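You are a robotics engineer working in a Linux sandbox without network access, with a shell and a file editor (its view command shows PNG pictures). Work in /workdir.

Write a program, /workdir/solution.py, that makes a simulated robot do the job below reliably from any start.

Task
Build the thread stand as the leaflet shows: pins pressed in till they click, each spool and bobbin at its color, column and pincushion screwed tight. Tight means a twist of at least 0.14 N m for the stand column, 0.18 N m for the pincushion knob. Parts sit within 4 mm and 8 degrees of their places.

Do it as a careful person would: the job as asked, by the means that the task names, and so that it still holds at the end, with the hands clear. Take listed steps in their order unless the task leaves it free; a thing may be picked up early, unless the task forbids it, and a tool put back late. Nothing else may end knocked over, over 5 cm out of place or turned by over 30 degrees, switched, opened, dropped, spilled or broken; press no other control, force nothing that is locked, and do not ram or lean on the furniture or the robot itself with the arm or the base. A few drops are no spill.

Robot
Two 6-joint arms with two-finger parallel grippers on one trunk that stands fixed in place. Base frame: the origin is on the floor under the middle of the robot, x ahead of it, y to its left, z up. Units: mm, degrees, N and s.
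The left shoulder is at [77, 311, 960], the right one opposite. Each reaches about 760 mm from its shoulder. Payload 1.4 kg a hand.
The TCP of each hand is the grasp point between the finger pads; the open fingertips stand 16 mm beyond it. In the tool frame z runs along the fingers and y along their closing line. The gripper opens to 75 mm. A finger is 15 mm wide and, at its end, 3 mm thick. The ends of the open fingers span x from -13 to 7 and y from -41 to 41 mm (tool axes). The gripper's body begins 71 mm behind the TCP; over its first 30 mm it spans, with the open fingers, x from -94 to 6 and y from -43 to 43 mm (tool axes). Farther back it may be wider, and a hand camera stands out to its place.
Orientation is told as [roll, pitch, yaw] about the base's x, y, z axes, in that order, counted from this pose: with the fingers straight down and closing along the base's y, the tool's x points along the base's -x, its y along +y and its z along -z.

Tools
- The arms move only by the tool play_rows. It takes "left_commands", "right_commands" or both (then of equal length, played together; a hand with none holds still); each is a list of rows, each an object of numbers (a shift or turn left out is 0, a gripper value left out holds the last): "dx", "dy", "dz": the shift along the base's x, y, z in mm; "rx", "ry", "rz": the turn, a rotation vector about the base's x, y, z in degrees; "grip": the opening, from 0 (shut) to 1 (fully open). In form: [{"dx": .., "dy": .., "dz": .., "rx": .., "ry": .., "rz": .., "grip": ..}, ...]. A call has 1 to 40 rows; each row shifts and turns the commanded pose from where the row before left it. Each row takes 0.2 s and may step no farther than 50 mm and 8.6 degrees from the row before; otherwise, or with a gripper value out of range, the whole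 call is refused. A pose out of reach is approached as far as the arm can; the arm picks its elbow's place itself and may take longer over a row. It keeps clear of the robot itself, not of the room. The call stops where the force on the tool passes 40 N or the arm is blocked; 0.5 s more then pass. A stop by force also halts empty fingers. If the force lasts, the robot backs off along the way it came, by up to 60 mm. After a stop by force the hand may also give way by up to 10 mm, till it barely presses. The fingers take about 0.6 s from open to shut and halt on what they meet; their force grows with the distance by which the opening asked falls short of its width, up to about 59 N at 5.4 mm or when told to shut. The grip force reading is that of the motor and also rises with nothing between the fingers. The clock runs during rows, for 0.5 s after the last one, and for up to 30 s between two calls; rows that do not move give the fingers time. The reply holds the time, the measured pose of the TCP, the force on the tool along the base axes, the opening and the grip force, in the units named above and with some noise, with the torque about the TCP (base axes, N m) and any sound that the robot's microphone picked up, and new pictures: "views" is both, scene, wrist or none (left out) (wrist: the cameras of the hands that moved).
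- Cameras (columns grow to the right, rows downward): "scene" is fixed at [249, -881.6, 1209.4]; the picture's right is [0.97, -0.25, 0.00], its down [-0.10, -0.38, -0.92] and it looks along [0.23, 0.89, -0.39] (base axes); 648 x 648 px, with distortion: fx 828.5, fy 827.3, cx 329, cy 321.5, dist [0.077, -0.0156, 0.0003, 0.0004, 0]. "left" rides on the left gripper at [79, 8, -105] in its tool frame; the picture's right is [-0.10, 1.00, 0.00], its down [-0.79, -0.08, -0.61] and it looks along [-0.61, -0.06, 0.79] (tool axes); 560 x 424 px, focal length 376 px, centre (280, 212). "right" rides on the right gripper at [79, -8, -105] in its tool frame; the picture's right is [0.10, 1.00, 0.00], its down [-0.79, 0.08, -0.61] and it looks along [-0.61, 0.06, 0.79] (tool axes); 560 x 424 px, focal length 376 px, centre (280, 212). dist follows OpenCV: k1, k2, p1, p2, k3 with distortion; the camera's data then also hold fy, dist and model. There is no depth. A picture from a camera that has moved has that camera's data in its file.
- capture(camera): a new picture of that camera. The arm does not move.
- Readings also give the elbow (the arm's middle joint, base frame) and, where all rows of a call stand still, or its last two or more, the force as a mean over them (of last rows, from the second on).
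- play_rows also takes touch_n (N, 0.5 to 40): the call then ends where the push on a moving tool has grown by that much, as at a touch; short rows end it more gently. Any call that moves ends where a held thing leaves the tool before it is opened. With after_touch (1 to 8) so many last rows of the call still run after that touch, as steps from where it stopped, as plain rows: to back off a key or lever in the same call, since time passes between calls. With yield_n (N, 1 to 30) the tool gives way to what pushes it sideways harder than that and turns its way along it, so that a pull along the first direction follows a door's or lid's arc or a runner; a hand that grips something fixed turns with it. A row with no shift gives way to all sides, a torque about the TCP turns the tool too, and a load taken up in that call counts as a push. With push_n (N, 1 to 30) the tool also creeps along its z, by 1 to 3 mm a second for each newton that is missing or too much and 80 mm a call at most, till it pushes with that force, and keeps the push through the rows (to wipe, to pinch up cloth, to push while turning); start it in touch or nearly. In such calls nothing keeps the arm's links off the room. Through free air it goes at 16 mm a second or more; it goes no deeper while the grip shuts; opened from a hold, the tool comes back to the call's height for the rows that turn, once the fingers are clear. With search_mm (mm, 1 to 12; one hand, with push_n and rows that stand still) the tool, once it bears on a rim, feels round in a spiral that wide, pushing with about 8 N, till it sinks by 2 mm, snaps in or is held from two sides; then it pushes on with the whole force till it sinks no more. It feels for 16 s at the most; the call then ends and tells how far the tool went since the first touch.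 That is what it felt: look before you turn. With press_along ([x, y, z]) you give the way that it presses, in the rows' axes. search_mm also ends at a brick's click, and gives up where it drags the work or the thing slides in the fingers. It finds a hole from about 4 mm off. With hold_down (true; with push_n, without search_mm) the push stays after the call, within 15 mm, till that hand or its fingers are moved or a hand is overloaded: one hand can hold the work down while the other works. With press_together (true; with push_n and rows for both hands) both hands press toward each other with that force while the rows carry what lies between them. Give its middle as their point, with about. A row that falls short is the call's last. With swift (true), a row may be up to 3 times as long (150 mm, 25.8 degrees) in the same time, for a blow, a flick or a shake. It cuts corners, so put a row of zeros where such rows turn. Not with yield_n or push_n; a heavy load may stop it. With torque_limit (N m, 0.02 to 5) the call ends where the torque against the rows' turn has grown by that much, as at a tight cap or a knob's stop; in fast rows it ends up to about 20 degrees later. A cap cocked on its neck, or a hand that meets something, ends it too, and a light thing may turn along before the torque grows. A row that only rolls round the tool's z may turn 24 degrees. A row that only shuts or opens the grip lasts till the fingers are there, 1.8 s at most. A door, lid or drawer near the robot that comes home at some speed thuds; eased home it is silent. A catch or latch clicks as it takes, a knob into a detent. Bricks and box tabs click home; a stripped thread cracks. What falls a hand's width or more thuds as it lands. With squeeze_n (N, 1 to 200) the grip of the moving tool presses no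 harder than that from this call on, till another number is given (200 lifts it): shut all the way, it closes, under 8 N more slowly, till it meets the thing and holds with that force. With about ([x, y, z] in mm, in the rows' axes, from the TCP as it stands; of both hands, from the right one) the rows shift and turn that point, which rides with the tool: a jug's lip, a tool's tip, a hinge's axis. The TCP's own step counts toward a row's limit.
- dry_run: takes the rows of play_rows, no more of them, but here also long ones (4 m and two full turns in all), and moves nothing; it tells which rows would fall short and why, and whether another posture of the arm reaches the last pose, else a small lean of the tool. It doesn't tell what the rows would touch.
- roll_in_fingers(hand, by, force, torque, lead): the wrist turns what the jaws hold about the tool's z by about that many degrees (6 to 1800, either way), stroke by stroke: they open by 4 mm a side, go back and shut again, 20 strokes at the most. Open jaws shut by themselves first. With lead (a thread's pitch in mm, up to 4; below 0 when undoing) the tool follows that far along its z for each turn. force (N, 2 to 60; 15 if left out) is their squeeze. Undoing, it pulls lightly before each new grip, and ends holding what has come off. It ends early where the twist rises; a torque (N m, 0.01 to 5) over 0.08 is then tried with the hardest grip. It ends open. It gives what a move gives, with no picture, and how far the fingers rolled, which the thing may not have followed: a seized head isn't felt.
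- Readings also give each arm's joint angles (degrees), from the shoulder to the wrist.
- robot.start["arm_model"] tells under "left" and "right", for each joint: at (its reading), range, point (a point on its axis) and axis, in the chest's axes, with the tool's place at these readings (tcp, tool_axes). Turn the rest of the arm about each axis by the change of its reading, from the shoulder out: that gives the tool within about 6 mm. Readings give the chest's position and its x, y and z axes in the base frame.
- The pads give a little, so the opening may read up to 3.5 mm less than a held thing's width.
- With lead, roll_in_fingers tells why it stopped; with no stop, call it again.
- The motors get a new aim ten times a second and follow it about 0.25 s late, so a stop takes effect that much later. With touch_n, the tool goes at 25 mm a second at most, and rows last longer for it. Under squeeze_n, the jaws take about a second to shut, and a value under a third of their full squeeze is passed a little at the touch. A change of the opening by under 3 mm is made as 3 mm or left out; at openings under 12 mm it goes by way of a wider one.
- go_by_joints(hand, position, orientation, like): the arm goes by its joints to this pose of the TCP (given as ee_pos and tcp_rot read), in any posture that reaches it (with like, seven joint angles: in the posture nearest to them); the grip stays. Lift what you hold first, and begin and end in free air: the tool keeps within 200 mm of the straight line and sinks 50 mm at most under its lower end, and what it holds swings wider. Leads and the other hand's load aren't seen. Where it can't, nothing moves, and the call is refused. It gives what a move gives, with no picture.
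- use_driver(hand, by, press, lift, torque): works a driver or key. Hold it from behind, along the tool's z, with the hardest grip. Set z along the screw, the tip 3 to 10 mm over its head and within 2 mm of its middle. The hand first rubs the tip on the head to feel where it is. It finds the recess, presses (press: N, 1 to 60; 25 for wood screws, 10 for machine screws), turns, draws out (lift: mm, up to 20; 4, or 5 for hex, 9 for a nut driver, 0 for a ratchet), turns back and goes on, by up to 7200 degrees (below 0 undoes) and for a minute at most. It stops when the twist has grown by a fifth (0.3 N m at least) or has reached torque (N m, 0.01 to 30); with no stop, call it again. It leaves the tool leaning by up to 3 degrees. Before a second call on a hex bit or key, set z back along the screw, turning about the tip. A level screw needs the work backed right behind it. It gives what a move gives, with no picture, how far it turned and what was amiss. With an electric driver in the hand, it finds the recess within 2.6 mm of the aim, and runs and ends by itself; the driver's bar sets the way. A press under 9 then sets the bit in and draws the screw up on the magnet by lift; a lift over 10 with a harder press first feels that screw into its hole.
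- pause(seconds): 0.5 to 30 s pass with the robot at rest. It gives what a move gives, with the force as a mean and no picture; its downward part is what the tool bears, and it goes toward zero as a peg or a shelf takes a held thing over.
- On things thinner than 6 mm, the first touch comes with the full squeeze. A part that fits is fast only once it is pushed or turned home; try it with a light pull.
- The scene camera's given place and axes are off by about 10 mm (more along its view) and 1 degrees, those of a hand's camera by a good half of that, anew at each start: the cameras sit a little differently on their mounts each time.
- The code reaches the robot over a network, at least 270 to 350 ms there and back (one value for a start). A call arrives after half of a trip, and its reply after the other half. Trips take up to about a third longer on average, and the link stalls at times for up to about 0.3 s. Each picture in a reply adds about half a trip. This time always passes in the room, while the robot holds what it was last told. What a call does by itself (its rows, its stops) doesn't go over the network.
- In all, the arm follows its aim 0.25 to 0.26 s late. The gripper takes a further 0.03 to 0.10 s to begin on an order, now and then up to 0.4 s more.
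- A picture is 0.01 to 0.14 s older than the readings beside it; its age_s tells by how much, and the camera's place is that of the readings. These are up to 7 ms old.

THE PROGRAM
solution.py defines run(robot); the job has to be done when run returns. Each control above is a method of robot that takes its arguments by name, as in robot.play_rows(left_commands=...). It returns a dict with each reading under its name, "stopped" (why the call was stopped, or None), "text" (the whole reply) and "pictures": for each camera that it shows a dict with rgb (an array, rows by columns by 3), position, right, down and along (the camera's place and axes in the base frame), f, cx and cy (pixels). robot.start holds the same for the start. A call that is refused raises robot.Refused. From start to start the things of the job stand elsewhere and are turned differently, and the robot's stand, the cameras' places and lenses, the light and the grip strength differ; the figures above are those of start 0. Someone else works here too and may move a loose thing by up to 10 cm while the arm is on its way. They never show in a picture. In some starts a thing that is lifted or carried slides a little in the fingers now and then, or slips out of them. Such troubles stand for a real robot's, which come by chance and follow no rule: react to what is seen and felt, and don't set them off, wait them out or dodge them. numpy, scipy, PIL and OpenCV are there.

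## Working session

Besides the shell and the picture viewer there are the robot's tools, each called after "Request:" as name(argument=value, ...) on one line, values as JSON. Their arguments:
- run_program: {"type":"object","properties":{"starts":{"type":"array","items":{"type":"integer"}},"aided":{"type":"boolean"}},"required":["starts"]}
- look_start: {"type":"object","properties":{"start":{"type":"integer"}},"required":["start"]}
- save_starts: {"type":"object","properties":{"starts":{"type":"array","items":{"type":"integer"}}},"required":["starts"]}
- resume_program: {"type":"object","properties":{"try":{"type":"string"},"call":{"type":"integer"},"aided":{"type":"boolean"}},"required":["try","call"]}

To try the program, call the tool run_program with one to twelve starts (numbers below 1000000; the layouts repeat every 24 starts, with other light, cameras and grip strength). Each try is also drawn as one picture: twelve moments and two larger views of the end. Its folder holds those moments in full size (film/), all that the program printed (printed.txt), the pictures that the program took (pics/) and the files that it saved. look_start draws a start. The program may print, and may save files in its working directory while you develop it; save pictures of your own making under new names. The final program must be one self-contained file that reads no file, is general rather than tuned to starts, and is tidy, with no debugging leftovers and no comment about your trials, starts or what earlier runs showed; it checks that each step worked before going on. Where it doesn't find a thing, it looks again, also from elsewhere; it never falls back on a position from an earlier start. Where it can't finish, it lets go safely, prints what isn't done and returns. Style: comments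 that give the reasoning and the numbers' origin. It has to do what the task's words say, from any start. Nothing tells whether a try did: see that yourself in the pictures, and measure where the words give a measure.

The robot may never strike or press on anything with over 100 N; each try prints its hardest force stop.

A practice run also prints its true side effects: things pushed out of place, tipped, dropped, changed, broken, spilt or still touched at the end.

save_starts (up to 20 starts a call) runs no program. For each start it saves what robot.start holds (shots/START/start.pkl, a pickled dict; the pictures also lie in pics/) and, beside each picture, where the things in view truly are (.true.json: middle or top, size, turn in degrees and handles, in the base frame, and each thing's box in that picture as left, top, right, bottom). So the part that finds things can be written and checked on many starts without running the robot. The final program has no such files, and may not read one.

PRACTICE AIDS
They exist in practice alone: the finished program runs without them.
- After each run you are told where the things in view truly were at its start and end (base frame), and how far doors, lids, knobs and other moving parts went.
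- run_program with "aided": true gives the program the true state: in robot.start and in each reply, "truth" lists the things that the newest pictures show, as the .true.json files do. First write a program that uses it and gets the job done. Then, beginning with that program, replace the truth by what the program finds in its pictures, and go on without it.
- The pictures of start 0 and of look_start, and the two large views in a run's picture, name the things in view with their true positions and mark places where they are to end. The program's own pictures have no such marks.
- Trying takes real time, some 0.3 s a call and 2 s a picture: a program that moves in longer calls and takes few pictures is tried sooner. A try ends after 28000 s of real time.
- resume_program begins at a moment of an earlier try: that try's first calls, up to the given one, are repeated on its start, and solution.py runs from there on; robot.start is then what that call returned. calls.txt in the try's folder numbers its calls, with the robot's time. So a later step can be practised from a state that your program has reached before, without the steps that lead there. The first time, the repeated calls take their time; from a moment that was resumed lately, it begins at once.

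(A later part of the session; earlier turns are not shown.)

```bash
cd /workdir; cat src/75_plan.py
```

```text
# ---------------------------------------------------------------------------
# Planning: how to hold a part, where to set it down between, and how to get there
# ---------------------------------------------------------------------------

# For each shape: the heights over its foot at which it can be gripped, with its widths there;
# how far from the TCP toward the fingers' ends that may be; and how much it may lean when
# it is set down (degrees; less than half of what would tip it over).
GRIPS = {COLUMN: ({88: 24.8, 62: 20.6}, (0, 8), 0), PIN: ({61: 5.0, 45: 5.0}, (0,), 0),
         THIMBLE: ({13: 17.0}, (5, 10, 12), 15), DISH: ({10.5: 4.0}, (11,), 0),
         CUSHION: ({26: 43.0}, (3, 9), 8), STUD: ({8: 7.8}, (10, 12), 0)}
GRIPS.update({shape: ({34: 27.0, 25: 27.0}, (0, 7), 13) for shape in SPOOLS.values()})
GRIPS.update({shape: ({7.5: 20.0}, (10, 12), 25) for shape in BOBBINS.values()})
# Open fingers leave this much on each side of a part, or half of it where nothing else will do.
GAP = 7.0
# Ways are weighed so that 1 is a slight drawback. Up to this much, none better is sought.
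HANDY = 3.0
# With the TCP this high, the fingers pass over a spool or the pincushion that has been moved unseen.
OVERHEAD = 835.0


class Grasp:
    """The hand's pose in a part's frame. It leans by `lean`, camera side down."""

    def __init__(self, shape, lean, height, depth, side=0.0, gap=GAP):
        widths = GRIPS[shape][0]
        self.lean, self.width, self.gap = lean, widths.get(height, 0.0), gap
        self.opening = self.width + 2 * gap
        # The fingers widen toward their backs, which have to clear the dish's wall, or the rack behind the thimble.
        self.pad = np.array([-3.0 if shape in (DISH, THIMBLE) else 0.0, 0.0, depth])
        self.R = tool_rotation(0, lean)
        self.p = np.array([0.0, side, height - shape.height / 2]) - self.R @ self.pad
        # A pin tips easily between the very ends of the fingers.
        self.cost = (0.3 if shape is PIN else 0.04) * depth + 0.3 * (height != max(widths))

    def hand(self, thing, rise=0.0):
        return thing.p + thing.R @ self.p + rise * UP, thing.R @ self.R

    def part(self, shape):
        """The part in the tool frame."""
        return Thing(shape, -self.p @ self.R, self.R.T)

    def as_seen(self, held):
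        """This grasp as it has turned out, from the part's pose in the tool frame."""
        grasp = copy.copy(self)
        grasp.p, grasp.R = -held.p @ held.R, held.R.T
        return grasp


@functools.lru_cache(None)
def grasps_of(shape, gap=GAP):
    """All grasps that leave the part itself free. The dish is too wide, so its wall is taken."""
    def depths(lean):
        # A lying pin is so low that only the fingers' lowest corners reach past its middle.
        if shape is PIN and abs(math.sin(lean)) > 0.65:
            return 0, FINGER_APEX[2] - (PIN.radius - 6 * abs(math.cos(lean))) / abs(math.sin(lean))
        return GRIPS[shape][1]

    grasps = [Grasp(shape, lean, *rest, gap) for lean in np.arange(-174, 181, 6) * DEG
              for rest in itertools.product(GRIPS[shape][0], depths(lean), (-37.0, 37.0) if shape is DISH else (0.0,))]
    return [grasp for grasp in grasps if hand_distance((shape.surface - grasp.p) @ grasp.R, grasp.opening).min() > 1]


class Hold:
    """An arm that grips a thing; the thing's frame is spun about its axis to face the hand.
    The hand comes from, and leaves to, `rise` mm straight above."""

    def __init__(self, arm, grasp, thing, rise, cost):
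        self.arm, self.grasp, self.thing, self.rise, self.cost = arm, grasp, thing, rise, cost


class Seat:
    """A part's place on the base: the site, the height of its foot there, and the height
    at which that foot meets the hole or spike that takes it."""

    def __init__(self, shape, site, foot, entry):
        self.shape, self.site, self.foot, self.entry = shape, site, foot, entry

    def part(self):
        """The seated part in the base's frame."""
        middle = self.foot + self.shape.height / 2 - (BASE_TOP - BASE.height / 2)
        return Thing(self.shape, at_height(self.site, middle), np.eye(3))

    def on(self, base):
        return self.part().carried(base.p, base.R)


def strain(q):
    """Grows as joints near the ends of their ranges, where no room is left to correct.
    A nearly stretched elbow runs out of reach long before that."""
    slack = np.minimum(q - JOINT_LOW, JOINT_HIGH - q)
    return (1.5 * (np.maximum(1 - slack / (12 * DEG), 0) ** 2).sum() + 0.15 * q[4] ** 2 + 0.08 * q[5] ** 2
            + 2.5 * max(1 - (q[2] - JOINT_LOW[2]) / (30 * DEG), 0) ** 2)


def aims(arm, target, distances, azimuths, tilts, rolls):
    """For each way to turn the hand (degrees), its (joint angles, eye) that see a target from these distances."""
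    outward = math.atan2(*(target - arm.root)[1::-1])
    # The fingers leave the picture free between 8 and 31 degrees from the tool's z.
    ray = np.array([-math.sin(21 * DEG), 0, math.cos(21 * DEG)])
    for azimuth, tilt, roll in itertools.product(azimuths, tilts, rolls):
        R = tool_rotation(outward + azimuth * DEG, tilt * DEG, roll * DEG)
        eyes = [target - R @ ray * distance for distance in distances]
        yield [(q, eye) for eye in eyes if (q := arm.joints_for(eye - R @ arm.lens()[0], R)) is not None]


class Planner:
    def __init__(self, arms, table):
        self.arms, self.table = arms, table
        # The hand's poses in which a pick has come to nothing.
        self.failed = []

    # -- Holds

    def cost(self, arm, grasp, thing, rise, obstacles):
        """What speaks against a hand's way down to a thing, or None if it cannot be done."""
        p, R = grasp.hand(thing)
        # Fingers may come very near the ground, since touching it does no harm. The body may not,
        # least of all where the fingers have to touch it: 4 degrees of lean lower it by 9 mm.
        corners = p + hand_corners(grasp.opening) @ R.T
        low = min(self.table.headroom(corners[:40]), self.table.headroom(corners[40:]) - (9 if thing.shape is PIN else 4))
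        if low < (-1.5 if thing.shape is PIN else 0):
            return None
        down = arm.joints_for(p, R)
        up = None if down is None else arm.joints_for(p + rise * UP, R)
        if up is None:
            return None
        room = 12.0
        for height in np.linspace(0, rise, int(rise / 25) + 2):
            room = min(room, self.table.elbow_room(p + height * UP, R, grasp.opening, obstacles))
            if room < grasp.gap - 4:
                return None
        # A finger that comes down 3 mm off should not land on the rack or on a board's edge either.
        astray = (corners[:24, None] + [(3, 0, 0), (-3, 0, 0), (0, 3, 0), (0, -3, 0)]).reshape(-1, 3)
        return (max(strain(down), strain(up)) + 4 * (1 - room / 12) ** 2 + 0.6 * max(0, 1 - low / 3)
                + 1.5 * (self.table.headroom(astray) < -2)
                + 3 * sum(norm(p - place) < 20 and norm(turn_of(R @ turned.T)) < 16 * DEG for place, turned in self.failed)
                + self.blindness(arm, p + 0.5 * rise * UP, R, thing.p, obstacles))

    def blindness(self, arm, p, R, target, obstacles):
        """Grows with the share of a target's surroundings that the rack or other things hide from the camera."""
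        points = target + np.array([(0, 0, 0), (0, 0, 18), (9, 0, 9), (-9, 0, 9), (0, 9, 9), (0, -9, 9)])
        eye = p + R @ arm.lens()[0]
        rays = points + (eye - points) * np.linspace(0.04, 0.4, 10)[:, None, None]
        hidden = (rays[..., 2] < self.table.relief[cell_of(rays)]).any(0)
        for thing in obstacles:
            if 30 < apart(thing.p, target) < 170 and thing.shape is not PIN:
                hidden |= thing.covers(points, eye)
        return 3 * hidden.mean()

    def obstacles(self, thing):
        return [other for other in self.table.fitted() + self.table.loose
                if apart(other.p, thing.p) < 330 and (other.shape is not thing.shape or norm(other.p - thing.p) > 1)]

    def hold(self, arm, grasp, thing, rise=None, leans=(0.0,)):
        """The best way for an arm to hold a thing by a grasp, or None.

        With leans, the thing rests on its rim instead, to be set down so.
        """
        obstacles, best = self.obstacles(thing), None
        tilt = angle(thing.axis, UP)
        outward = math.atan2(*(thing.p - arm.root)[1::-1])
        bearing = math.atan2(*thing.axis[1::-1]) if math.sin(tilt) > 0.02 else outward
        frames, spins = [rot_z(bearing) @ rot_y(tilt)], np.arange(-180, 180, 12) * DEG
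        if thing.shape.reversible and tilt > 45 * DEG:
            frames.append(frames[0] @ rot_x(math.pi))
        if math.sin(tilt) > 0.85:
            # The fingers close about level on a lying part.
            spins = spins[abs(np.sin(spins)) < 0.42]
        top = thing.p[2] + thing.shape.rest_height(math.pi - tilt)
        for frame, lean, spin in itertools.product(frames, leans, spins):
            R = frame @ rot_z(spin) @ rot_y(lean)
            if R[2] @ grasp.R[:, 2] > -0.25:
                continue
            spun = Thing(thing.shape, thing.p, R)
            spun.p[2] += thing.shape.rest_height(angle(spun.axis, UP)) - thing.shape.rest_height(tilt)
            # The fingers' ends are 16 mm beyond the TCP, and start 12 mm over the thing.
            height = rise or max(28, top + 28 - grasp.hand(spun)[0][2])
            cost = self.cost(arm, grasp, spun, height, obstacles)
            if cost is not None and (best is None or cost + 3 * abs(lean) < best.cost):
                best = Hold(arm, grasp, spun, height, cost + 3 * abs(lean))
        return best

    def seated(self, arm, grasp, seat):
        """A hold of a part at its seat. The camera best sees both with a lean near 20 degrees;
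        beyond 36 it looks too flatly along the base."""
        if not -13 * DEG < grasp.lean < 70 * DEG:
            return None
        hold = self.hold(arm, grasp, seat.on(self.table.base), rise=seat.entry - seat.foot + 25)
        if hold:
            # The picture ends 8 degrees from the tool's z, so a long part's foot may leave it.
            x, _, z = grasp.part(seat.shape).at(0) - arm.lens()[0]
            hold.cost += max(15 - math.atan2(-x, z) / DEG, 0) ** 2 / 9
            hold.cost += ((grasp.lean / DEG - 20) / 22) ** 2 + (max(grasp.lean / DEG - 36, 0) / 8) ** 2
            # The more the hand leans, the more its soft wrist gives when it presses.
            hold.cost += (seat.shape is PIN) * min(max(grasp.lean / DEG - 24, 0) / 2, 5)
        return hold

    # -- Routes

    def free_places(self, arm, thing, count):
        """Places on bare, level ground that an arm reaches with ease, well off other things."""
        room = np.minimum(room_in(self.table.bare & (self.table.relief == self.table.level)), self.table.inland - 25)
        for other in self.table.things():
            if other is not thing:
                room = np.minimum(room, cells_from(other.p) - (other.shape.size if other.axis[2] < 0.9
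                                                               else other.shape.radius) - 12)
        need = thing.shape.size + 4
        score = np.minimum(room - need, 25) - 0.25 * abs(cells_from(arm.root) - 375) - 0.02 * cells_from(thing.p)
        score[room < need] = -np.inf
        places = []
        while len(places) < count and score.max() > -np.inf:
            cell = np.unravel_index(score.argmax(), score.shape)
            places.append(np.array([MAP_X[cell], MAP_Y[cell], self.table.level[cell]]))
            score[cells_from(places[-1]) < 90] = -np.inf
        return places

    def route(self, thing, seats, detours, gap=GAP):
        """The best way of a thing to one of some seats: its cost and its first move (pick, put, seat), or None.

        If no one grasp serves both ends, the thing is set down between, upright or lying
        another way round, and the seat is None.
        """
        # One move more is worth this much. A pin is hard to pick up once it lies.
        shape, detour = thing.shape, 20 if thing.shape is PIN else 3
        leans = tuple(np.unique(np.array([-1, 0, 1]) * GRIPS[shape][2] * DEG))
        pick = functools.lru_cache(None)(self.hold)
        put = functools.lru_cache(None)(functools.partial(self.hold, leans=leans))
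        seated = functools.lru_cache(None)(self.seated)

        def moves(start, finish, end):
            """The cheapest move from a start to an end, in a list that is empty if there is none."""
            found = [(first.cost + last.cost + grasp.cost, first, last, end)
                     for arm in self.arms if apart(start.p, arm.root) < 720 for grasp in grasps_of(shape, gap)
                     if (first := pick(arm, grasp, start)) and (last := finish(arm, grasp, end))]
            return sorted(found, key=lambda move: move[0])[:1]

        places = [place for arm in self.arms for place in self.free_places(arm, thing, 3)]
        places.sort(key=lambda place: apart(place, thing.p))
        upright = [resting(shape, place, place[2]) for place in places if shape is not PIN]
        tilt = {THIMBLE: 94, CUSHION: 65}.get(shape, 90) * DEG
        lying = [resting(shape, place, place[2], tilt, bearing * DEG) for place in places[:3] if shape is not DISH
                 for bearing in range(0, 180 if shape.reversible else 360, 30)]

        @functools.lru_cache(None)
        def best(start, detours):
            """(cost, pick, put, seat) of the cheapest way found with so many detours at most."""
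            # The hardest of the handy seats comes first, since each part that is fitted is in the way of the next.
            ways = [move for seat in seats for move in moves(start, seated, seat)]
            ways = sorted(ways, key=lambda way: -way[0] if way[0] < HANDY else way[0])[:1]
            for rest in (upright + lying) * (detours > 0):
                if ways and ways[0][0] < (detour + 1.5) * (1 if rest.axis[2] > 0.9 and len(ways) == 1 else 2):
                    break
                for cost, first, last, _ in moves(start, put, rest) if rest is not start else ():
                    if onward := best(rest, detours - 1):
                        ways = sorted(ways + [(cost + detour + onward[0], first, last, None)], key=lambda way: way[0])
            return ways[0] if ways else None

        return next(filter(None, (best(thing, count) for count in detours)), None)

    def plan(self, thing, seats, may_turn):
        """How far to turn the base clockwise first, and the first move of a thing after that."""
        table = self.table
        column = next((part for part in table.fitted() if part.shape is COLUMN and may_turn), None)
        for gap in (GAP, GAP / 2):
            ways = [(way[0], 0.0, *way[1:])] if (way := self.route(thing, seats, (1, 2), gap)) else []
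            # A turn may bring a standing part's seat nearer, or free a part that lies on the base.
            if (way is None or way[0] > HANDY and thing.axis[2] > 0.7) and column and self.stroke(column)[0]:
                detours = (int(way is None and apart(thing.p, table.base.p) < BASE.radius),)
                for by in np.arange(30, 360, 30) * DEG:
                    table.move_base(CENTRE, -by)
                    if other := self.route(thing, seats, detours, gap):
                        ways.append((other[0] + 1.5 + 0.3 * by, by, *other[1:]))
                    table.move_base(CENTRE, by)
                    if other and ways[-1][0] < HANDY:
                        break
            if ways:
                return min(ways, key=lambda way: way[0])[1:]
        raise Trouble(f"there is no way to bring the {thing.shape.name} to its place")

    def stroke(self, thing):
        """The hold that begins the longest clockwise turn of an upright thing, and that angle."""
        obstacles, best, step = self.obstacles(thing), (-np.inf, None, 0.0), 6 * DEG
        for arm, grasp in itertools.product(self.arms[::-1], grasps_of(thing.shape)):
            if not 5 * DEG < grasp.lean < 50 * DEG or grasp.width < 24:
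                continue
            outward, run = math.atan2(*(thing.p - arm.root)[1::-1]), []
            for spin in outward + np.arange(-20, 21) * step:
                spun = Thing(thing.shape, thing.p, rot_z(spin))
                cost = self.cost(arm, grasp, spun, 12, obstacles)
                run = [] if cost is None or cost > 2.2 else run + [cost]
                # A steep hand turns the part with its roll joint, which keeps the axis steadiest.
                sweep = min(len(run) - 1, 22) * step
                worth = sweep - 0.8 * grasp.lean - 0.3 * grasp.cost - 0.2 * np.mean(run[-23:] or [0])
                if sweep > 0 and worth > best[0] and self.cost(arm, grasp, spun, 45, obstacles) is not None:
                    best = (worth, Hold(arm, grasp, spun, 45, -worth), sweep)
        return best[1:]

    def nearer_base(self):
        """The handiest place to which the base can slide straight over bare table."""
        table, base = self.table, self.table.base
        room = room_in(table.relief == TABLE)
        for thing in table.loose:
            room = np.minimum(room, cells_from(thing.p) - thing.shape.size)
        # Both arms work best at about 430 mm; a part 30 mm off the rim leaves room for fingers.
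        cost = (sum(np.maximum(cells_from(arm.root) - 430, 0) ** 2 for arm in self.arms) / 2) ** 0.5
        cost += 0.1 * cells_from(base.p) + np.maximum(BASE.radius + 30 - room, 0)
        cost[(table.inland < BASE.radius + 25) | (room < BASE.radius + 5)] = np.inf
        for index in np.argsort(cost, axis=None)[:4000:3]:
            place = np.array([MAP_X.flat[index], MAP_Y.flat[index], base.p[2]])
            way = np.linspace(base.p, place, 30)
            if cost.flat[index] < np.inf and room[cell_of(way)].min() > min(BASE.radius + 4, room[cell_of(base.p)] - 1):
                return place
        return base.p

    # -- Ways through the air

    def leeway(self, arm, q, opening, held=None):
        """How far the hand and what it holds are from everything, up to 25 mm."""
        p, R = arm.pose_at(q)
        things = self.table.fitted() + self.table.loose
        room = min(self.table.headroom(p + hand_corners(round(opening)) @ R.T),
                   self.table.elbow_room(p, R, opening, things, 25))
        if held is not None:
            held = held.carried(p, R)
            points = held.surface()[::3]
            room = min([room, self.table.headroom(points)]
                       + [thing.distance(points).min() for thing in things
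                          if norm(thing.p - held.p) < thing.shape.size + held.shape.size + 25])
        return room

    def way(self, arm, goal, held=None):
        """A line of joint angles to a goal, raised as far as it takes to pass over things."""
        def raised(q):
            """(lift, joint angles) over an end: by the shoulder, which swings the hand outward, or straight up."""
            steps = [(lift, -lift * DEG * np.eye(6)[1]) for lift in (0, 3, 7, 12, 20, 30)]
            # A degree of the shoulder gives about 8 mm.
            steps += [(lift, np.linalg.solve(jacobian(q), 8 * lift * np.eye(6)[2])) for lift in (8, 16, 28)]
            limits = np.minimum(q, JOINT_LOW), np.maximum(q, JOINT_HIGH)
            return [(lift, np.clip(q + step, *limits)) for lift, step in steps]

        start, best = arm.q, (-np.inf, None)
        ends = [(arm.pose_at(q)[0], self.leeway(arm, q, arm.opening, held)) for q in (start, goal)]
        for first, last in sorted(itertools.product(raised(start), raised(goal)), key=lambda pair: pair[0][0] + pair[1][0]):
            corners = np.array([start, first[1], last[1], goal])
            # A curve like the one that the lagging arm makes of these corners.
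            s = np.linspace(0, 1, int(abs(np.diff(corners, axis=0)).max(1).sum() / (2 * DEG)) + 4)[:, None]
            curve = np.hstack([(1 - s) ** 3, 3 * s * (1 - s) ** 2, 3 * s * s * (1 - s), s ** 3]) @ corners
            slack = np.inf
            for q in curve[1:-1]:
                # Near its ends the way is as tight and as low as they are.
                here = arm.pose_at(q)[0]
                need = min([22] + [room - 2 + 0.2 * norm(here - p) for p, room in ends])
                floor = min([OVERHEAD] + [p[2] - 3 + 0.3 * apart(here, p) for p, _ in ends])
                slack = min(slack, self.leeway(arm, q, arm.opening, held) - need, max(here[2] - floor, -1))
                if slack < best[0]:
                    break
            if slack >= 0:
                return curve
            if slack > best[0]:
                best = (slack, curve)
        if best[0] < -12:
            raise Trouble(f"the {arm.side} arm finds no free way")
        return best[1]

    def viewpoint(self, arm, target, earlier=(), nearest=170):
        """Joint angles for a near, free look at a target, from another side than earlier views."""
        def cost(option):
            q, eye = option
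            sides = [angle(eye - target, view.eye - target) for view in earlier]
            return (norm(eye - target) / 60 + strain(q) + 0.4 * norm(q - arm.q)
                    + 4 * max(0, 1 - min(sides, default=1) / (45 * DEG))
                    + 2 * self.blindness(arm, *arm.pose_at(q), target, self.table.things()))

        def free(option):
            q = option[0]
            return arm.pose_at(q)[0][2] > OVERHEAD and self.leeway(arm, q, arm.opening, arm.held) > 22

        options = [next(filter(free, distances), None)
                   for distances in aims(arm, target, nearest + np.array([0, 20, 40, 70, 120, 190, 270]),
                                         range(-75, 76, 15), (-12, 0, 15, 30, 45), (0,))]
        if not any(options):
            raise Trouble(f"the {arm.side} arm cannot look there")
        return min(filter(None, options), key=cost)[0]
```

```bash
cd /workdir; cat src/80_look.py; cat dev/trace.py; cat dev/t27.py
```

```text
# ---------------------------------------------------------------------------
# Looking
# ---------------------------------------------------------------------------

# Poses of the left hand (x, y, z, azimuth, tilt), mirrored for the right one. They pass well
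# over the tallest loose part, and together they see that half of the table from all sides.
HOME = (270, 440, 975, 0, 0)
OVERVIEWS = [(280, 400, 980, -30, 15), (400, 400, 920, 60, 15), (400, 300, 980, 60, 15),
             (340, 300, 980, 30, 15), (460, 200, 920, -30, 15), (280, 200, 980, 30, 15),
             (280, 100, 980, 30, 15), (230, 100, 980, 0, 15)]
# The order of the search: what is easily told comes first and is not mistaken for the rest.
PARTS = [DISH, COLUMN, CUSHION, *SPOOLS.values(), *BOBBINS.values(), *[PIN] * len(COLOURS), THIMBLE]


def posture(arm, x, y, z, azimuth, tilt):
    return arm.joints_for(np.array([x, y * arm.sign, z], float),
                          tool_rotation(azimuth * arm.sign * DEG, tilt * DEG), spare=4 * DEG)


class Eyes:
    """Moves the hands' cameras about and keeps the table's model true."""

    def __init__(self, robot):
        self.arms = [Arm(robot, side) for side in ("left", "right")]
        self.table = self.planner = None
        self.base_lost = False

    # -- Getting about. One arm works at a time, and the other waits at home.

    def travel(self, arm, goal, **options):
        if goal is None:
            raise Trouble(f"the {arm.side} arm does not reach that far")
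        way = self.planner.way(arm, goal, arm.held) if self.planner else [arm.q, goal]
        arm.follow(paced(way, 170 if arm.held else 250), **options)

    def park(self, arm):
        if abs(arm.q - posture(arm, *HOME)).max() > 6 * DEG:
            self.travel(arm, posture(arm, *HOME))

    def go(self, arm, goal):
        """Bring an arm to a posture and return what it sees from there."""
        for other in self.arms:
            if other is not arm:
                self.park(other)
        self.travel(arm, goal, views="wrist")
        return arm.view()

    def nearest_arm(self, place):
        return min(self.arms, key=lambda arm: apart(arm.root, place))

    def look_at(self, arm, target, count, nearest=170):
        views = []
        for _ in range(count):
            views.append(self.go(arm, self.planner.viewpoint(arm, target, views, nearest)))
        return views

    def overview(self, arm):
        goals = [posture(arm, *pose) for pose in OVERVIEWS]
        return [self.go(arm, goal) for goal in goals
                if goal is not None and (not self.planner or self.planner.leeway(arm, goal, arm.opening) > 22)]

    # -- The first survey

    def survey(self):
        """Calibrate the arms on the base, then map the table and the parts on it."""
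        calibration, views = Calibration(self.arms), []
        self.table = self.planner = None
        for arm in self.arms:
            self.park(arm)
        for arm in self.arms:
            arm.grip(FULL_OPENING)
            seen = self.overview(arm)
            calibration.add_fingers(seen)
            views += seen
        calibration.solve()
        for view in views:
            view.place()
            calibration.add(view)
        for arm in self.arms * 3:
            if sum(view.arm is arm for view, *_ in calibration.sightings) < 6 or len(views) < 28:
                calibration.solve()
                views += self.circle_base(arm, calibration, views)
        # A sound fit leaves less than the noise that was allowed for.
        if len(calibration.sightings) < 10 or calibration.solve() > 2.5:
            raise Trouble("the arms could not be calibrated on the base")
        for view in views:
            view.place()
        self.table = Table(calibration.base, views)
        self.planner = Planner(self.arms, self.table)
        self.list_parts(views)
        # The pins are too thin to be sure of from afar, and the hands are to work between them.
        pins = [thing.p for thing in self.table.loose if thing.shape is PIN]
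        if pins:
            rack = np.median(pins, axis=0)
            self.list_parts(views + self.look_at(self.nearest_arm(rack), rack, 3, 270))

    def list_parts(self, views):
        self.table.loose = []
        for shape in dict.fromkeys(PARTS):
            count = PARTS.count(shape)
            self.table.loose += self.table.candidates(shape, views, count + 5, undisturbed=True)[:count]

    def circle_base(self, arm, calibration, views):
        """Six looks at the base in postures as unlike as can be, which tells the joints' errors apart."""
        rough = calibration.base or next(filter(None, map(spot_base, views)), None)
        if rough is None:
            raise Trouble("the base is nowhere to be seen")
        target, options = at_height(rough.p, BASE_TOP), []
        for distances in aims(arm, target, range(260, 460, 30), range(-45, 46, 15), (0, 15, 30, 45),
                              (-45, -20, 0, 20, 45)):
            options += [(q, eye) for q, eye in distances if min(arm.pose_at(q)[0][2], eye[2] - 10) > 905][:1]
        used = [view.motors for view in views if view.arm is arm and norm(view.eye - target) < 470] + [arm.q]
        goals, seen = [], []
        for _ in range(min(6, len(options))):
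            goals.append(max(options, key=lambda option: min(norm(option[0] - q) for q in used + goals)
                             / norm(option[1] - target))[0])
        while goals:
            seen.append(self.go(arm, goals.pop(int(np.argmin([norm(q - arm.q) for q in goals])))))
            calibration.add(seen[-1])
        return seen

    # -- Keeping track of the base and the parts

    def sight_base(self, view):
        """The base's pose as this very picture shows it, which the table's model then follows."""
        base, others = self.table.base, list(self.table.loose)
        if view.arm.held:
            others.append(view.arm.held.carried(*view.tool))
        others = [thing for thing in others if apart(thing.p, base.p) < 200]

        def fitted(guess):
            return fit(guess, [view], (4, 4, 1.5), (0.4, 0.4, 5), (6, 4, 3, 2), others=others)

        def likeliest(yaws):
            turned = [Thing(base.shape, seen.p, rot_z(yaw * DEG) @ seen.R) for yaw in (0, *yaws)]
            best = max(turned, key=lambda thing: view.agreement(thing.outline(view, others)))
            return [best] * (best is not turned[0])

        seen = fitted(search(base, [view], (7, 7), others=others))
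        # A tight thread may have taken it along a little. Turned by sixths, it differs only in its colours.
        seen = max([seen, *map(fitted, likeliest(range(-30, 31, 3)))], key=merit)
        tried = likeliest(range(60, 360, 60))
        if seen.support < 0.55:
            # It has been turned or moved.
            anywhere = [search(Thing(base.shape, rough.p, rot_z(yaw * DEG)), [view], (22, 22), others=others)
                        for rough in filter(None, (base, spot_base(view))) for yaw in range(0, 360, 8)]
            tried += sorted(anywhere, key=lambda thing: -thing.evidence)[:4]
        # It takes a good sight of the discs to tell that, which shows some 70 points of its outline.
        seen = max([seen] + [thing for thing in map(fitted, tried) if thing.evidence > 70], key=merit)
        # Where it was expected, a small piece of it will do.
        self.base_lost = seen.support < 0.38 or seen.evidence < (20 if apart(seen.p, base.p) < 8 else 40)
        if self.base_lost:
            raise Trouble("the base is not where it was")
        self.table.base = Thing(base.shape, at_height(seen.p, base.p[2]), rot_z(math.atan2(*seen.R[1::-1, 0])))
        return seen

    def find_base(self):
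        for arm, nearest in itertools.product(sorted(self.arms, key=lambda arm: not arm.held), (280, 380)):
            try:
                return self.sight_base(self.look_at(arm, at_height(self.table.base.p, BASE_TOP), 1, nearest)[0])
            except Trouble:
                continue
        raise Trouble("the base was lost from sight")

    def refit(self, thing, views):
        """A resting part after new looks at it; its support tells whether it is still there."""
        others = [other for other in self.table.things() if apart(other.p, thing.p) < 200
                  and (other.shape is not thing.shape or apart(other.p, thing.p) > 4)]
        start = search(thing, views, (6, 6), others=others)
        return fit(thing, views, (3, 3, 1), (0.7, 0.7, 4), others=others, start=start)

    def inspect(self, guess):
        """Look at a supposed part from two sides. Returns it, or None, and the pictures."""
        table, shape = self.table, guess.shape
        if guess not in table.loose:
            table.loose.append(guess)
        views = self.look_at(self.nearest_arm(guess.p), guess.p, 2)
        table.loose.remove(guess)
        for index, neighbour in enumerate(table.loose):
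            if apart(neighbour.p, guess.p) < 120 and (seen := self.refit(neighbour, views)).support > 0.55:
                table.loose[index] = seen if seen.evidence > 25 else neighbour
        thing = table.recognise(shape, {tilt for tilts, *_ in SIGNS[shape] for tilt in tilts}, guess.p, views)
        if thing is None or thing.support < least_support(thing) or thing.evidence < 25:
            return None, views
        # A part that nearly stands or lies flat on the ground does so exactly.
        tilt = angle(thing.axis, UP)
        flat = min(np.array(FLAT_TILTS.get(shape, (0, 90, 180))) * DEG, key=lambda flat: abs(flat - tilt))
        if (off := abs(tilt - flat)) < 12 * DEG:
            flat = 0.0 if shape.reversible and flat > 100 * DEG else flat
            rests = [resting(shape, thing.p, ground, flat, math.atan2(*thing.axis[1::-1]))
                     for ground in table.grounds(thing.p, shape, flat)]
            rest = min(rests, key=lambda rest: abs(rest.p[2] - thing.p[2]))
            seen = self.refit(rest, views)
            if abs(rest.p[2] - thing.p[2]) < 6 and (off < 6 * DEG or seen.support > 0.85 * thing.support):
                thing = seen
        if not table.plausible(thing):
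            return None, views
        table.loose.append(thing)
        return thing, views

    def find(self, shape):
        """A loose part of a shape and close pictures of it. If it is not where it was, the
        search goes round that place and then over the whole table."""
        known = sorted((thing for thing in self.table.loose if thing.shape is shape),
                       key=lambda thing: apart(thing.p, self.table.base.p))

        def guesses():
            for thing in known + [self.table.base]:
                yield from [thing] * (thing.shape is shape)
                yield from self.table.candidates(shape, self.look_at(self.nearest_arm(thing.p), thing.p, 4, 270))[:2]
            views = [view for arm in self.arms for view in self.overview(arm)]
            yield from self.table.candidates(shape, views, 10)[:5]

        for guess in guesses():
            thing, views = self.inspect(guess)
            if thing:
                return thing, views
        raise Trouble(f"the {shape.name} is nowhere to be seen")
import sys,pickle,time,traceback
np.set_printoptions(precision=1,suppress=True,linewidth=200)
class Spy:
    def __init__(s,robot): s.r=robot; s.calls=0; s.pics=0; s.t=robot.start['time_s']; s.start=robot.start; s.Refused=robot.Refused; s.truth={}
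    def __getattr__(s,n):
        f=getattr(s.r,n)
        def g(**k):
            r=f(**k); s.calls+=1; s.t=r['time_s']
            if r['pictures']:
                s.pics+=1
                for p in r['pictures'].values(): p['n']=s.pics
            if r['stopped']: say('STOP',r['stopped'])
            if r.get('heard'): say('heard',r['heard'])
            return r
        return g
SPY=None; REC=None
def say(*a): print('%4.0f c%d p%d'%(SPY.t,SPY.calls,SPY.pics),*a)
def rec(*a): pickle.dump(a,REC); REC.flush()
def pack(t): return None if t is None else (t.shape.name,t.p,t.R,[(x.shape.name,x.p) for x in getattr(t.shape,'parts',[])],t.support,t.evidence)
_vi=View.__init__
def _view_init(self,arm,picture):
    _vi(self,arm,picture); self.n=picture.get('n',0); self.truth=arm.reply.get('truth')
    rec('view',self.n,dict(side=arm.side,motors=arm.motors,command=arm.command,opening=arm.opening,errors=arm.errors,t=SPY.t,truth=self.truth,white=arm.white,held=pack(arm.held),pic={k:picture[k] for k in('f','cx','cy')}))
View.__init__=_view_init
def wrap_(cls,name,after=None,before=None):
    f=getattr(cls,name)
    def g(self,*a,**k):
        c0=time.process_time(); b=before(self,*a,**k) if before else None
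        try: r=f(self,*a,**k)
        except Trouble as e: say('!',name,e); raise
        if after: after(self,r,b,time.process_time()-c0,*a,**k)
        return r
    setattr(cls,name,g)
def tl(t): return '%s %s t%.0f s%.2f e%.0f'%(t.shape.name,t.p,angle(t.axis,UP)/DEG,t.support,t.evidence)
TN={'spool':'embroidery spool','bobbin':'bobbin','dish':'notions dish','thimble':'thimble','pin':'spool pin','column':'stand column','pincushion':'pincushion knob'}
def _base(s,r,b,c,view):
    rec('fit',view.n,'base',pack(r)); say('  base',r.p,'d',r.p-b.p,'yaw%+.1f'%(turn_of(r.R@b.R.T)[2]/DEG),'s%.2f e%.0f'%(r.support,r.evidence))
wrap_(Eyes,'sight_base',_base,lambda s,v:s.table.base)
def _held(s,r,b,c,view,*a,**k):
    t=r.carried(*view.tool); t.support,t.evidence=r.support,r.evidence; rec('fit',view.n,'held',pack(t)); say('  held d',r.p-b.p,'turn',turn_of(swing(b.axis,r.axis))/DEG,'s%.2f e%.0f'%(r.support,r.evidence),'SLID' if s.gripped is not b else '','w',view.arm.opening)
wrap_(Hands,'sight_held',_held,lambda s,v,*a,**k:s.gripped)
def _insp(s,r,b,c,guess):
    say('inspect',guess.shape.name,guess.p,'->',tl(r[0]) if r[0] else None,'cpu%.0f'%c)
    for v in r[1]: rec('fit',v.n,'inspect',pack(r[0] or guess))
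wrap_(Eyes,'inspect',_insp)
def _refit(s,r,b,c,thing,views):
    if sys._getframe(2).f_code.co_name=='reach': rec('fit',views[-1].n,'reach%d'%len(views),pack(r)); say('  refit',len(views),'d',r.p-thing.p,'s%.2f e%.0f'%(r.support,r.evidence))
wrap_(Eyes,'refit',_refit)
def hl(h): return '%s lean%.0f d%.0f az%.0f c%.1f'%(h.arm.side,h.grasp.lean/DEG,h.grasp.pad[2],math.atan2(*-h.grasp.hand(h.thing)[1][1::-1,0])/DEG,h.cost)
wrap_(Planner,'plan',lambda s,r,b,c,*a:say('route','TURN%.0f'%(r[0]/DEG) if r[0] else '',hl(r[1]),'->',hl(r[2]),r[2].thing.p,'t%.0f'%(angle(r[2].thing.axis,UP)/DEG),'SEAT' if r[3] else 'REST','gap',r[1].grasp.gap,'cpu%.0f'%c))
wrap_(Builder,'turn_base',lambda s,r,b,c,by:say('turned %.0f'%(by/DEG)))
wrap_(Arm,'settle',lambda s,r,b,c,*a,**k:k.get('tries')!=0 and say('  settle %.1f in %d'%(r,SPY.calls-b)),lambda *a,**k:SPY.calls)
def ft(a): return 'F %s'%np.array(a.reply[a.side+'_contact_force'])
wrap_(Arm,'sink',lambda s,r,b,c,way,force:say('  sink %.1f:'%way,s.pose()[0]-b[0],'in',SPY.calls-b[1],ft(s)),lambda s,*a:(s.pose()[0],SPY.calls))
wrap_(Hands,'close',lambda s,r,b,c,arm,g,sh:say('  close',arm.opening,arm.reply[arm.side+'_grasp_force']))
wrap_(Hands,'put',lambda s,r,b,c,h:say('put',tl(s.table.loose[-1])))
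wrap_(Builder,'insert',lambda s,r,b,c,h,seat:say('inserted',seat.shape.name))
def tru(arm):
    if not arm.held or not arm.reply.get('truth'): return ''
    t=arm.held.carried(*arm.pose()); L=[x for x in arm.reply['truth'] if x['name']==TN[t.shape.name.split()[-1]] and norm(x['centre']-t.p)<25]
    return 'bel %.1f true %s t%s'%(t.at(0)[2],L[0]['foot_top_z'][0],L[0]['tilt']) if L else ''
wrap_(Builder,'sink_and_aim',lambda s,r,b,c,arm,seat,*a:say('  depth %.1f'%s.depth(arm,seat,*r),tru(arm)))
wrap_(Builder,'bearing_aim',lambda s,r,b,c,arm,seat,*a:say('  bears',arm.held.shape.name,'%.1f'%b),lambda s,*a:s.depth(*a))
wrap_(Builder,'lower',lambda s,r,b,c,arm,seat,*a:say('  lowered',r,'%.1f'%s.depth(arm,seat,*a),tru(arm)))
wrap_(Builder,'check',lambda s,r,b,c,seat,*a:say('checked',seat.shape.name,'%.1f'%r,'looks',SPY.pics-b),lambda *a:SPY.pics)
wrap_(Builder,'slide_base',lambda s,r,b,c,h,shift:say('slid base',hl(h),shift))
wrap_(Builder,'lift_off',lambda s,r,b,c,*a:say('lifted off'))
wrap_(Builder,'press_home',lambda s,r,b,c,*a:say('pressed home'))
def _sent(s,r,b,c,*a,**k):
    rec('send',SPY.calls,SPY.t,s.side,s.command,s.motors,s.lead.copy(),s.reply[s.side+'_contact_force'],s.reply[s.side+'_torque'],sys._getframe(2).f_code.co_name)
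    if sys._getframe(3).f_code.co_name=='press':
        L=sys._getframe(3).f_locals; h,t=s.pose(); g=h+t@L['foot']-L['p']-L['R']@L['foot']; say('    push',L['force'],'deep %.1f'%(L['depth']-g[2]-.18*L['force']),g[:2],turn_of(t@L['R'].T)/DEG,ft(s))
wrap_(Arm,'send',_sent)
wrap_(Builder,'press',lambda s,r,b,c,arm,*a,**k:say('press',arm.clicked,r,SPY.calls-b,ft(arm)),lambda *a,**k:SPY.calls)
wrap_(Builder,'off_seat',lambda s,r,b,c,seat,v:say('height',seat.shape.name,*([None] if r is None else ['s%.2f'%r.support,'t%.0f'%(angle(r.axis,UP)/DEG),'%.1f'%r.p[2]])))
wrap_(Builder,'swing_round',lambda s,r,b,c,arm,pose,ax,an,push=0,**k:push and say('  swing %.0f push %d twist %.2f'%(an[-1]/DEG,push,r),ft(arm)))
wrap_(Planner,'stroke',lambda s,r,b,c,*a:sys._getframe(2).f_code.co_name!='plan' and say('stroke',r[0] and hl(r[0]),'%.0f'%(r[1]/DEG)))
def _surv(s,r,b,c):
    say('survey cpu%.0f'%c,'base',s.table.base.p,'front',MAP_X[s.table.top].min(),'; '.join('%s %s t%.0f s%.2f'%(t.shape.name,t.p[:2].astype(int),angle(t.axis,UP)/DEG,t.support) for t in s.table.loose if t.support<.5 or angle(t.axis,UP)>.2))
wrap_(Eyes,'survey',_surv)
wrap_(Calibration,'solve',lambda s,r,b,c:say('calib %.2f'%r,len(s.sightings)))
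SEATS=[x for seats in STEPS for x in seats]
def state(s,*a):
    say('=====',*[x[0].shape.name for x in a]); tb=s.table
    rec('state',SPY.calls,dict(mounted=[SEATS.index(x) for x in s.mounted],done=[SEATS.index(x) for x in s.done],arms=[(a.errors,a.command,a.lead,a.white) for a in s.arms],base=pack(tb.base),loose=[pack(t) for t in tb.loose]))
    pickle.dump({k:v for k,v in tb.__dict__.items() if k not in('base','loose')},open('maps.pkl','wb'))
wrap_(Builder,'advance',None,state); wrap_(Builder,'audit',None,state)
def records(d):
    f=open(f'/workdir/runs/{d}/rec.pkl','rb'); o=[]
    while True:
        try: o.append(pickle.load(f))
        except EOFError: return o
ALLSHAPES={s.name:s for s in [STUD,PEG,COLUMN,PIN,THIMBLE,DISH,CUSHION,*SPOOLS.values(),*BOBBINS.values()]}
def unpack(k):
    t=Thing(BaseShape([Thing(ALLSHAPES[n],p,np.eye(3)) for n,p in k[3]]) if k[0]=='base' else ALLSHAPES[k[0]],k[1],k[2]); t.support,t.evidence=k[4:]; return t
def resumed(robot,d,call):
    S=[r[2] for r in records(d) if r[0]=='state' and r[1]==call][-1]; b=Builder(robot)
    for a,v in zip(b.arms,S['arms']): a.errors,a.command,a.lead,a.white=v
    tb=b.table=Table.__new__(Table); tb.__dict__.update(pickle.load(open(f'/workdir/runs/{d}/maps.pkl','rb')))
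    tb.base,tb.loose=unpack(S['base']),[unpack(k) for k in S['loose']]; b.planner=Planner(b.arms,tb)
    b.mounted={SEATS[i]:p for i,p in zip(S['mounted'],tb.base.shape.parts[2:])}; b.done={SEATS[i] for i in S['done']}; b.handy=tb.base.p.copy() if b.mounted else None; return b
def onward(b,steps,limit=3600,tries=3):
    """build, going on past failed steps"""
    for seats in steps:
        sh=seats[0].shape; site=seats[0].site
        if SPY.t>limit: return
        if sh not in(PIN,COLUMN,THIMBLE) and not any(x.shape in(PIN,COLUMN) and apart(x.site,site)<1 for x in b.done): continue
        if 'bobbin' in sh.name and not any('spool' in x.shape.name and apart(x.site,site)<1 for x in b.done): continue
        try:
            for _ in range(4*len(seats)):
                if free:=[x for x in seats if x not in b.done]: b.persist(b.advance,free,tries=tries)
        except Trouble: say('GAVE UP',sh.name)
def dev(f):
    def run(robot):
        global SPY,REC
        SPY=Spy(robot); REC=open('rec.pkl','wb'); sys.stdout=open('out.txt','w',buffering=1); t0=time.time()
        try: f(SPY)
        except Exception: traceback.print_exc(file=sys.stdout)
        finally: say('END real %.0f cpu %.0f'%(time.time()-t0,time.process_time())); sys.stdout=sys.__stdout__
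    return run
run=dev(run)
from ov import *
np.set_printoptions(precision=1,suppress=True,linewidth=220)
for d in sys.argv[1:]:
    r=Run(d)
    for side in('left','right'):
        S=[x for x in r.R if x[0]=='send' and x[3]==side]
        pick=[S[int(i)] for i in np.linspace(0,len(S)-1,12)]
        print(d[-3:],side[0],' '.join('%d:%.1f/%.1f/%.1f'%(x[1],*(x[6].mean(0)[1:4]/DEG)) for x in pick))
```

```bash
cd /workdir; ls runs/043_start149 | head -20; sed -n '20,24p' runs/043_start149/calls.txt | cut -c1-600; cd dev; python t27.py 043_start149 043_start160 043_start177
```

```text
calls.txt
film
film.png
maps.pkl
out.txt
pics
printed.txt
rec.pkl
solution.py
20 59.6 s play_rows
21 64.8 s play_rows
22 69.8 s play_rows
23 72.8 s play_rows
24 77.8 s play_rows
149 l 3:-0.2/-0.2/0.0 23:0.0/-0.3/-0.0 270:0.1/-0.5/0.1 470:0.2/-0.6/0.2 496:-0.0/-0.2/0.1 550:-0.2/-0.3/0.2 657:0.1/-0.3/0.1 725:-0.4/-0.1/0.1 764:0.2/-0.6/0.4 797:0.0/-0.4/0.2 858:0.4/-0.6/0.3 872:0.1/-0.6/0.4
149 r 1:-0.2/-0.2/0.0 90:-0.0/-0.2/-0.0 173:-0.5/0.2/-0.2 243:-0.7/0.9/-0.8 317:-0.2/0.3/-0.4 385:-0.2/-0.0/-0.2 453:-0.0/-0.2/-0.2 533:-0.2/0.0/-0.1 618:-0.0/-0.5/0.3 696:0.3/-1.1/0.7 777:0.4/-1.4/0.9 854:0.3/-1.1/0.9
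160 l 1:-0.2/-0.2/0.0 130:-0.0/-0.2/-0.0 421:-0.2/-0.1/0.3 479:-0.6/-0.2/0.4 539:-0.5/-0.1/0.2 597:-0.5/-0.5/0.6 656:-0.3/-0.2/0.6 714:-0.7/-0.1/0.6 891:-1.0/0.5/0.4 1004:-0.8/0.3/0.4 1075:-0.9/0.1/0.6 1141:-0.6/-0.6/1.0
160 r 2:-0.2/-0.2/0.0 72:0.0/-0.2/-0.0 211:0.1/-0.2/0.0 255:-0.2/0.1/-0.1 298:-0.3/0.1/-0.0 342:-0.5/0.0/0.0 385:-0.4/0.1/-0.2 781:-0.4/0.3/-0.3 820:-0.4/0.3/-0.3 860:-0.4/0.3/-0.3 954:-0.2/0.1/-0.1 1146:-0.2/0.2/-0.1
177 l 1:-0.2/-0.2/0.0 435:-0.0/-0.2/0.1 468:-0.2/-0.1/0.2 501:-0.4/-0.2/0.2 533:-0.3/0.0/0.0 565:-0.3/-0.0/0.0 599:-0.4/-0.4/0.2 632:-0.4/-0.1/0.1 665:-0.6/-0.1/-0.0 698:-0.5/-0.2/0.0 732:-0.4/-0.2/0.2 1098:-0.5/0.1/-0.1
177 r 2:-0.2/-0.2/0.0 86:0.1/-0.3/-0.0 161:0.1/-0.7/0.1 227:0.1/-1.1/0.4 291:-0.0/-1.1/0.5 354:0.0/-1.2/0.6 415:-0.2/-0.8/0.3 816:-0.3/-0.6/0.3 879:0.1/-0.9/0.2 955:0.7/-1.7/0.9 1030:0.9/-1.7/1.3 1103:0.6/-1.6/1.1
```

```bash
cd /workdir; cat src/10_geometry.py | sed -n 1,162p; cat dev/ov.py | head -60
```

```text
import contextlib
import copy
import functools
import itertools
import math

import cv2
import numpy as np
from scipy.optimize import least_squares
from scipy.spatial.transform import Rotation

# ---------------------------------------------------------------------------
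# Geometry. Lengths are in mm and angles in radians. A pose is a pair (p, R).
# ---------------------------------------------------------------------------

DEG = math.pi / 180
UP = np.array([0.0, 0.0, 1.0])


class Trouble(Exception):
    """A step did not work; the caller may look again and try anew."""


def rot_x(a):
    c, s = math.cos(a), math.sin(a)
    return np.array([[1, 0, 0], [0, c, -s], [0, s, c]])


def rot_y(a):
    c, s = math.cos(a), math.sin(a)
    return np.array([[c, 0, s], [0, 1, 0], [-s, 0, c]])


def rot_z(a):
    c, s = math.cos(a), math.sin(a)
    return np.array([[c, -s, 0], [s, c, 0], [0, 0, 1]])


def norm(v):
    return math.sqrt(float(np.dot(v, v)))


def unit(v):
    return np.asarray(v, float) / max(norm(v), 1e-12)


def cross(a, b):
    return np.array([a[1] * b[2] - a[2] * b[1], a[2] * b[0] - a[0] * b[2], a[0] * b[1] - a[1] * b[0]])


def turn(v):
    """The rotation matrix of a rotation vector."""
    a = norm(v)
    if a < 1e-12:
        return np.eye(3)
    x, y, z = v[0] / a, v[1] / a, v[2] / a
    k = np.array([[0, -z, y], [z, 0, -x], [-y, x, 0]])
    return np.eye(3) + math.sin(a) * k + (1 - math.cos(a)) * k @ k


def turn_of(R):
    """The rotation vector of a rotation matrix."""
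    v = np.array([R[2, 1] - R[1, 2], R[0, 2] - R[2, 0], R[1, 0] - R[0, 1]]) / 2
    s, c = norm(v), (R[0, 0] + R[1, 1] + R[2, 2] - 1) / 2
    if c < -0.99:
        return Rotation.from_matrix(R).as_rotvec()
    return v if s < 1e-12 else v * (math.atan2(s, c) / s)


def angle(a, b):
    return math.atan2(norm(cross(a, b)), float(np.dot(a, b)))


def swing(a, b):
    """The least rotation that takes direction a to direction b."""
    return turn(unit(cross(a, b)) * angle(a, b))


def across(axis):
    """Two unit vectors square to an axis and to each other."""
    u = unit(cross(axis, UP if abs(axis[2]) < 0.9 else np.array([0.0, -1.0, 0.0])))
    return u, cross(axis, u)


def heading(a):
    return np.array([math.cos(a), math.sin(a), 0.0])


def wrap(a):
    return (a + math.pi) % (2 * math.pi) - math.pi


def at_height(p, z):
    return np.array([p[0], p[1], float(z)])


def apart(a, b):
    """Distance on the table, heights aside."""
    return math.hypot(a[0] - b[0], a[1] - b[1])


# ---------------------------------------------------------------------------
# Kinematics. Link lengths and joint ranges are those of robot.start["arm_model"].
# The joints are: yaw, shoulder, elbow, wrist pitch, wrist yaw, roll. Signs are
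# chosen so that the same formulas serve both arms.
# ---------------------------------------------------------------------------

FINGERS_DOWN = np.diag([-1.0, 1.0, -1.0])
FLANGE = np.array([[0.0, 0.0, 1.0], [0.0, 1.0, 0.0], [-1.0, 0.0, 0.0]])
SHOULDER_OUT, UPPER_ARM, FOREARM, FOREARM_RISE, WRIST = 20.0, 264.0, 245.0, 60.0, 74.0
WRIST_TO_TCP = np.array([44.0, 0.0, 166.3])
# Planning stays some degrees inside the ranges, since commands lead the joints by their
# friction, and well off the stretched elbow (at 14 degrees), where the arm wobbles.
JOINT_LOW = np.array([-120, -80, 40, -83, -80, -113]) * DEG
JOINT_HIGH = np.array([120, 110, 168, 84, 80, 113]) * DEG


def forward(root, q):
    """Pose of the TCP for joint angles q of the arm that stands at root."""
    yaw = rot_z(q[0])
    fore = q[1] + q[2] - math.pi / 2
    pitch = fore + q[3]
    out = (SHOULDER_OUT + UPPER_ARM * math.sin(q[1]) + FOREARM * math.cos(fore)
           + FOREARM_RISE * math.sin(fore) + WRIST * math.cos(pitch))
    up = (UPPER_ARM * math.cos(q[1]) - FOREARM * math.sin(fore)
          + FOREARM_RISE * math.cos(fore) - WRIST * math.sin(pitch))
    R = yaw @ rot_y(pitch) @ rot_z(q[4]) @ rot_x(q[5]) @ FLANGE
    return root + yaw[:, 0] * out + UP * up + R @ WRIST_TO_TCP, R


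def inverse(root, p, R):
    """Joint angles (elbow up) for a pose of the TCP, or None if it is too far."""
    w = p - R @ WRIST_TO_TCP - root
    yaw = math.atan2(w[1], w[0])
    m = rot_z(-yaw) @ R @ FLANGE.T
    pitch = wrap(math.atan2(-m[2, 0], m[0, 0]) - math.pi / 2) + math.pi / 2
    out = math.hypot(w[0], w[1]) - SHOULDER_OUT - WRIST * math.cos(pitch)
    up = w[2] + WRIST * math.sin(pitch)
    fore = math.hypot(FOREARM, FOREARM_RISE)
    k = (out * out + up * up - UPPER_ARM ** 2 - fore ** 2) / (2 * UPPER_ARM * fore)
    if abs(k) > 1:
        return None
    bend = math.acos(k)
    shoulder = math.atan2(out, up) - math.atan2(fore * math.sin(bend), UPPER_ARM + fore * k)
    elbow = bend + math.atan2(FOREARM_RISE, FOREARM)
    return np.array([yaw, shoulder, elbow, pitch - (shoulder + elbow - math.pi / 2),
                     math.asin(max(-1.0, min(1.0, m[1, 0]))), math.atan2(-m[1, 2], m[1, 1])])


def jacobian(q):
    """Shift (mm) and turn of the TCP for a radian of each joint."""
    p, R = forward(np.zeros(3), q)
    columns = []
    for step in np.eye(6) * 1e-5:
        p1, R1 = forward(np.zeros(3), q + step)
        columns.append(np.r_[p1 - p, turn_of(R1 @ R.T)] / 1e-5)
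    return np.array(columns).T


def tool_rotation(azimuth, tilt, roll=0.0):
    """Fingers down, then leaning their tips by tilt toward the given azimuth."""
    return rot_z(azimuth) @ rot_y(-tilt) @ rot_z(roll) @ FINGERS_DOWN
"""ov.py run 'ids' [cols size crop_mm]: logged views with the fits that were made in them"""
from off import *
def records(d):
    f=open(f'/workdir/runs/{d}/rec.pkl','rb'); o=[]
    while True:
        try: o.append(pickle.load(f))
        except EOFError: return o
ALLSHAPES={s.name:s for s in [STUD,PEG,COLUMN,PIN,THIMBLE,DISH,CUSHION,*SPOOLS.values(),*BOBBINS.values()]}
def unpack(k):
    if k is None: return None
    t=Thing(BaseShape([Thing(ALLSHAPES[n],p,np.eye(3)) for n,p in k[3]]) if k[0]=='base' else ALLSHAPES[k[0]],k[1],k[2]); t.support,t.evidence=k[4:]; return t
class Run:
    def __init__(s,d):
        s.d=glob.glob(f'/workdir/runs/{d}')[0].split('/')[-1]; s.R=records(s.d); s.files=sorted(glob.glob(f'/workdir/runs/{s.d}/pics/*.png'),key=lambda f:int(f.split('/')[-1].split('_')[0]))[3:]
        s.V={r[1]:r[2] for r in s.R if r[0]=='view'}
        class Rb: start=pickle.load(open('/workdir/shots/0/start.pkl','rb'))
        s.arms={h:Arm(Rb,h) for h in('left','right')}
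        for v in s.V.values(): s.arms[v['side']].errors=v['errors']
    def view(s,n):
        v=s.V[n]; a=s.arms[v['side']]; a.motors,a.command,a.opening,a.white=v['motors'],v['command'],v['opening'],v['white']; a.held=unpack(v['held'])
        w=View(a,dict(v['pic'],rgb=cv2.imread(s.files[n-1])[...,::-1].copy())); w.n=n; w.t=v['t']; w.truth=v['truth']; w.held=a.held; return w
    def fits(s,n): return {r[2]:unpack(r[3]) for r in s.R if r[0]=='fit' and r[1]==n}
    def table(s,call=None):
        S=[r[2] for r in s.R if r[0]=='state' and (call is None or r[1]<=call)][-1]; tb=Table.__new__(Table); tb.__dict__.update(pickle.load(open(f'/workdir/runs/{s.d}/maps.pkl','rb')))
        tb.inland=room_in(tb.top); tb.base,tb.loose=unpack(S['base']),[unpack(k) for k in S['loose']]; return tb
    def pic(s,n,size=400,crop=None):
        if n not in s.V: return cv2.resize(cv2.imread(s.files[n-1])[::-1,::-1,::-1],(size,size*424//560),interpolation=cv2.INTER_AREA)
        w=s.view(n); F=s.fits(n); T=list(F.values()); main=[t for k,t in F.items() if k!='base']
        c=(main[0].p if main else w.tool[0],crop) if crop else None
        if crop and 'held' in F: c=(F['held'].at(5),crop)
        im=draw(w,T,crop=c,size=size,others=main)[::-1,::-1].copy()
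        if not crop: im=cv2.resize(im,(size,size*424//560),interpolation=cv2.INTER_AREA)
        cv2.putText(im,f"{s.d[:3]}/{s.d.split('start')[1]} p{n} t{w.t:.0f}",(4,16),0,.5,(255,0,255),1); return im
if __name__=='__main__':
    A=sys.argv[1:]+[None]*3; r=Run(A[0]); grid([r.pic(n,int(A[3] or 400),A[4] and float(A[4])) for n in eval(A[1])],int(A[2] or 4))
```

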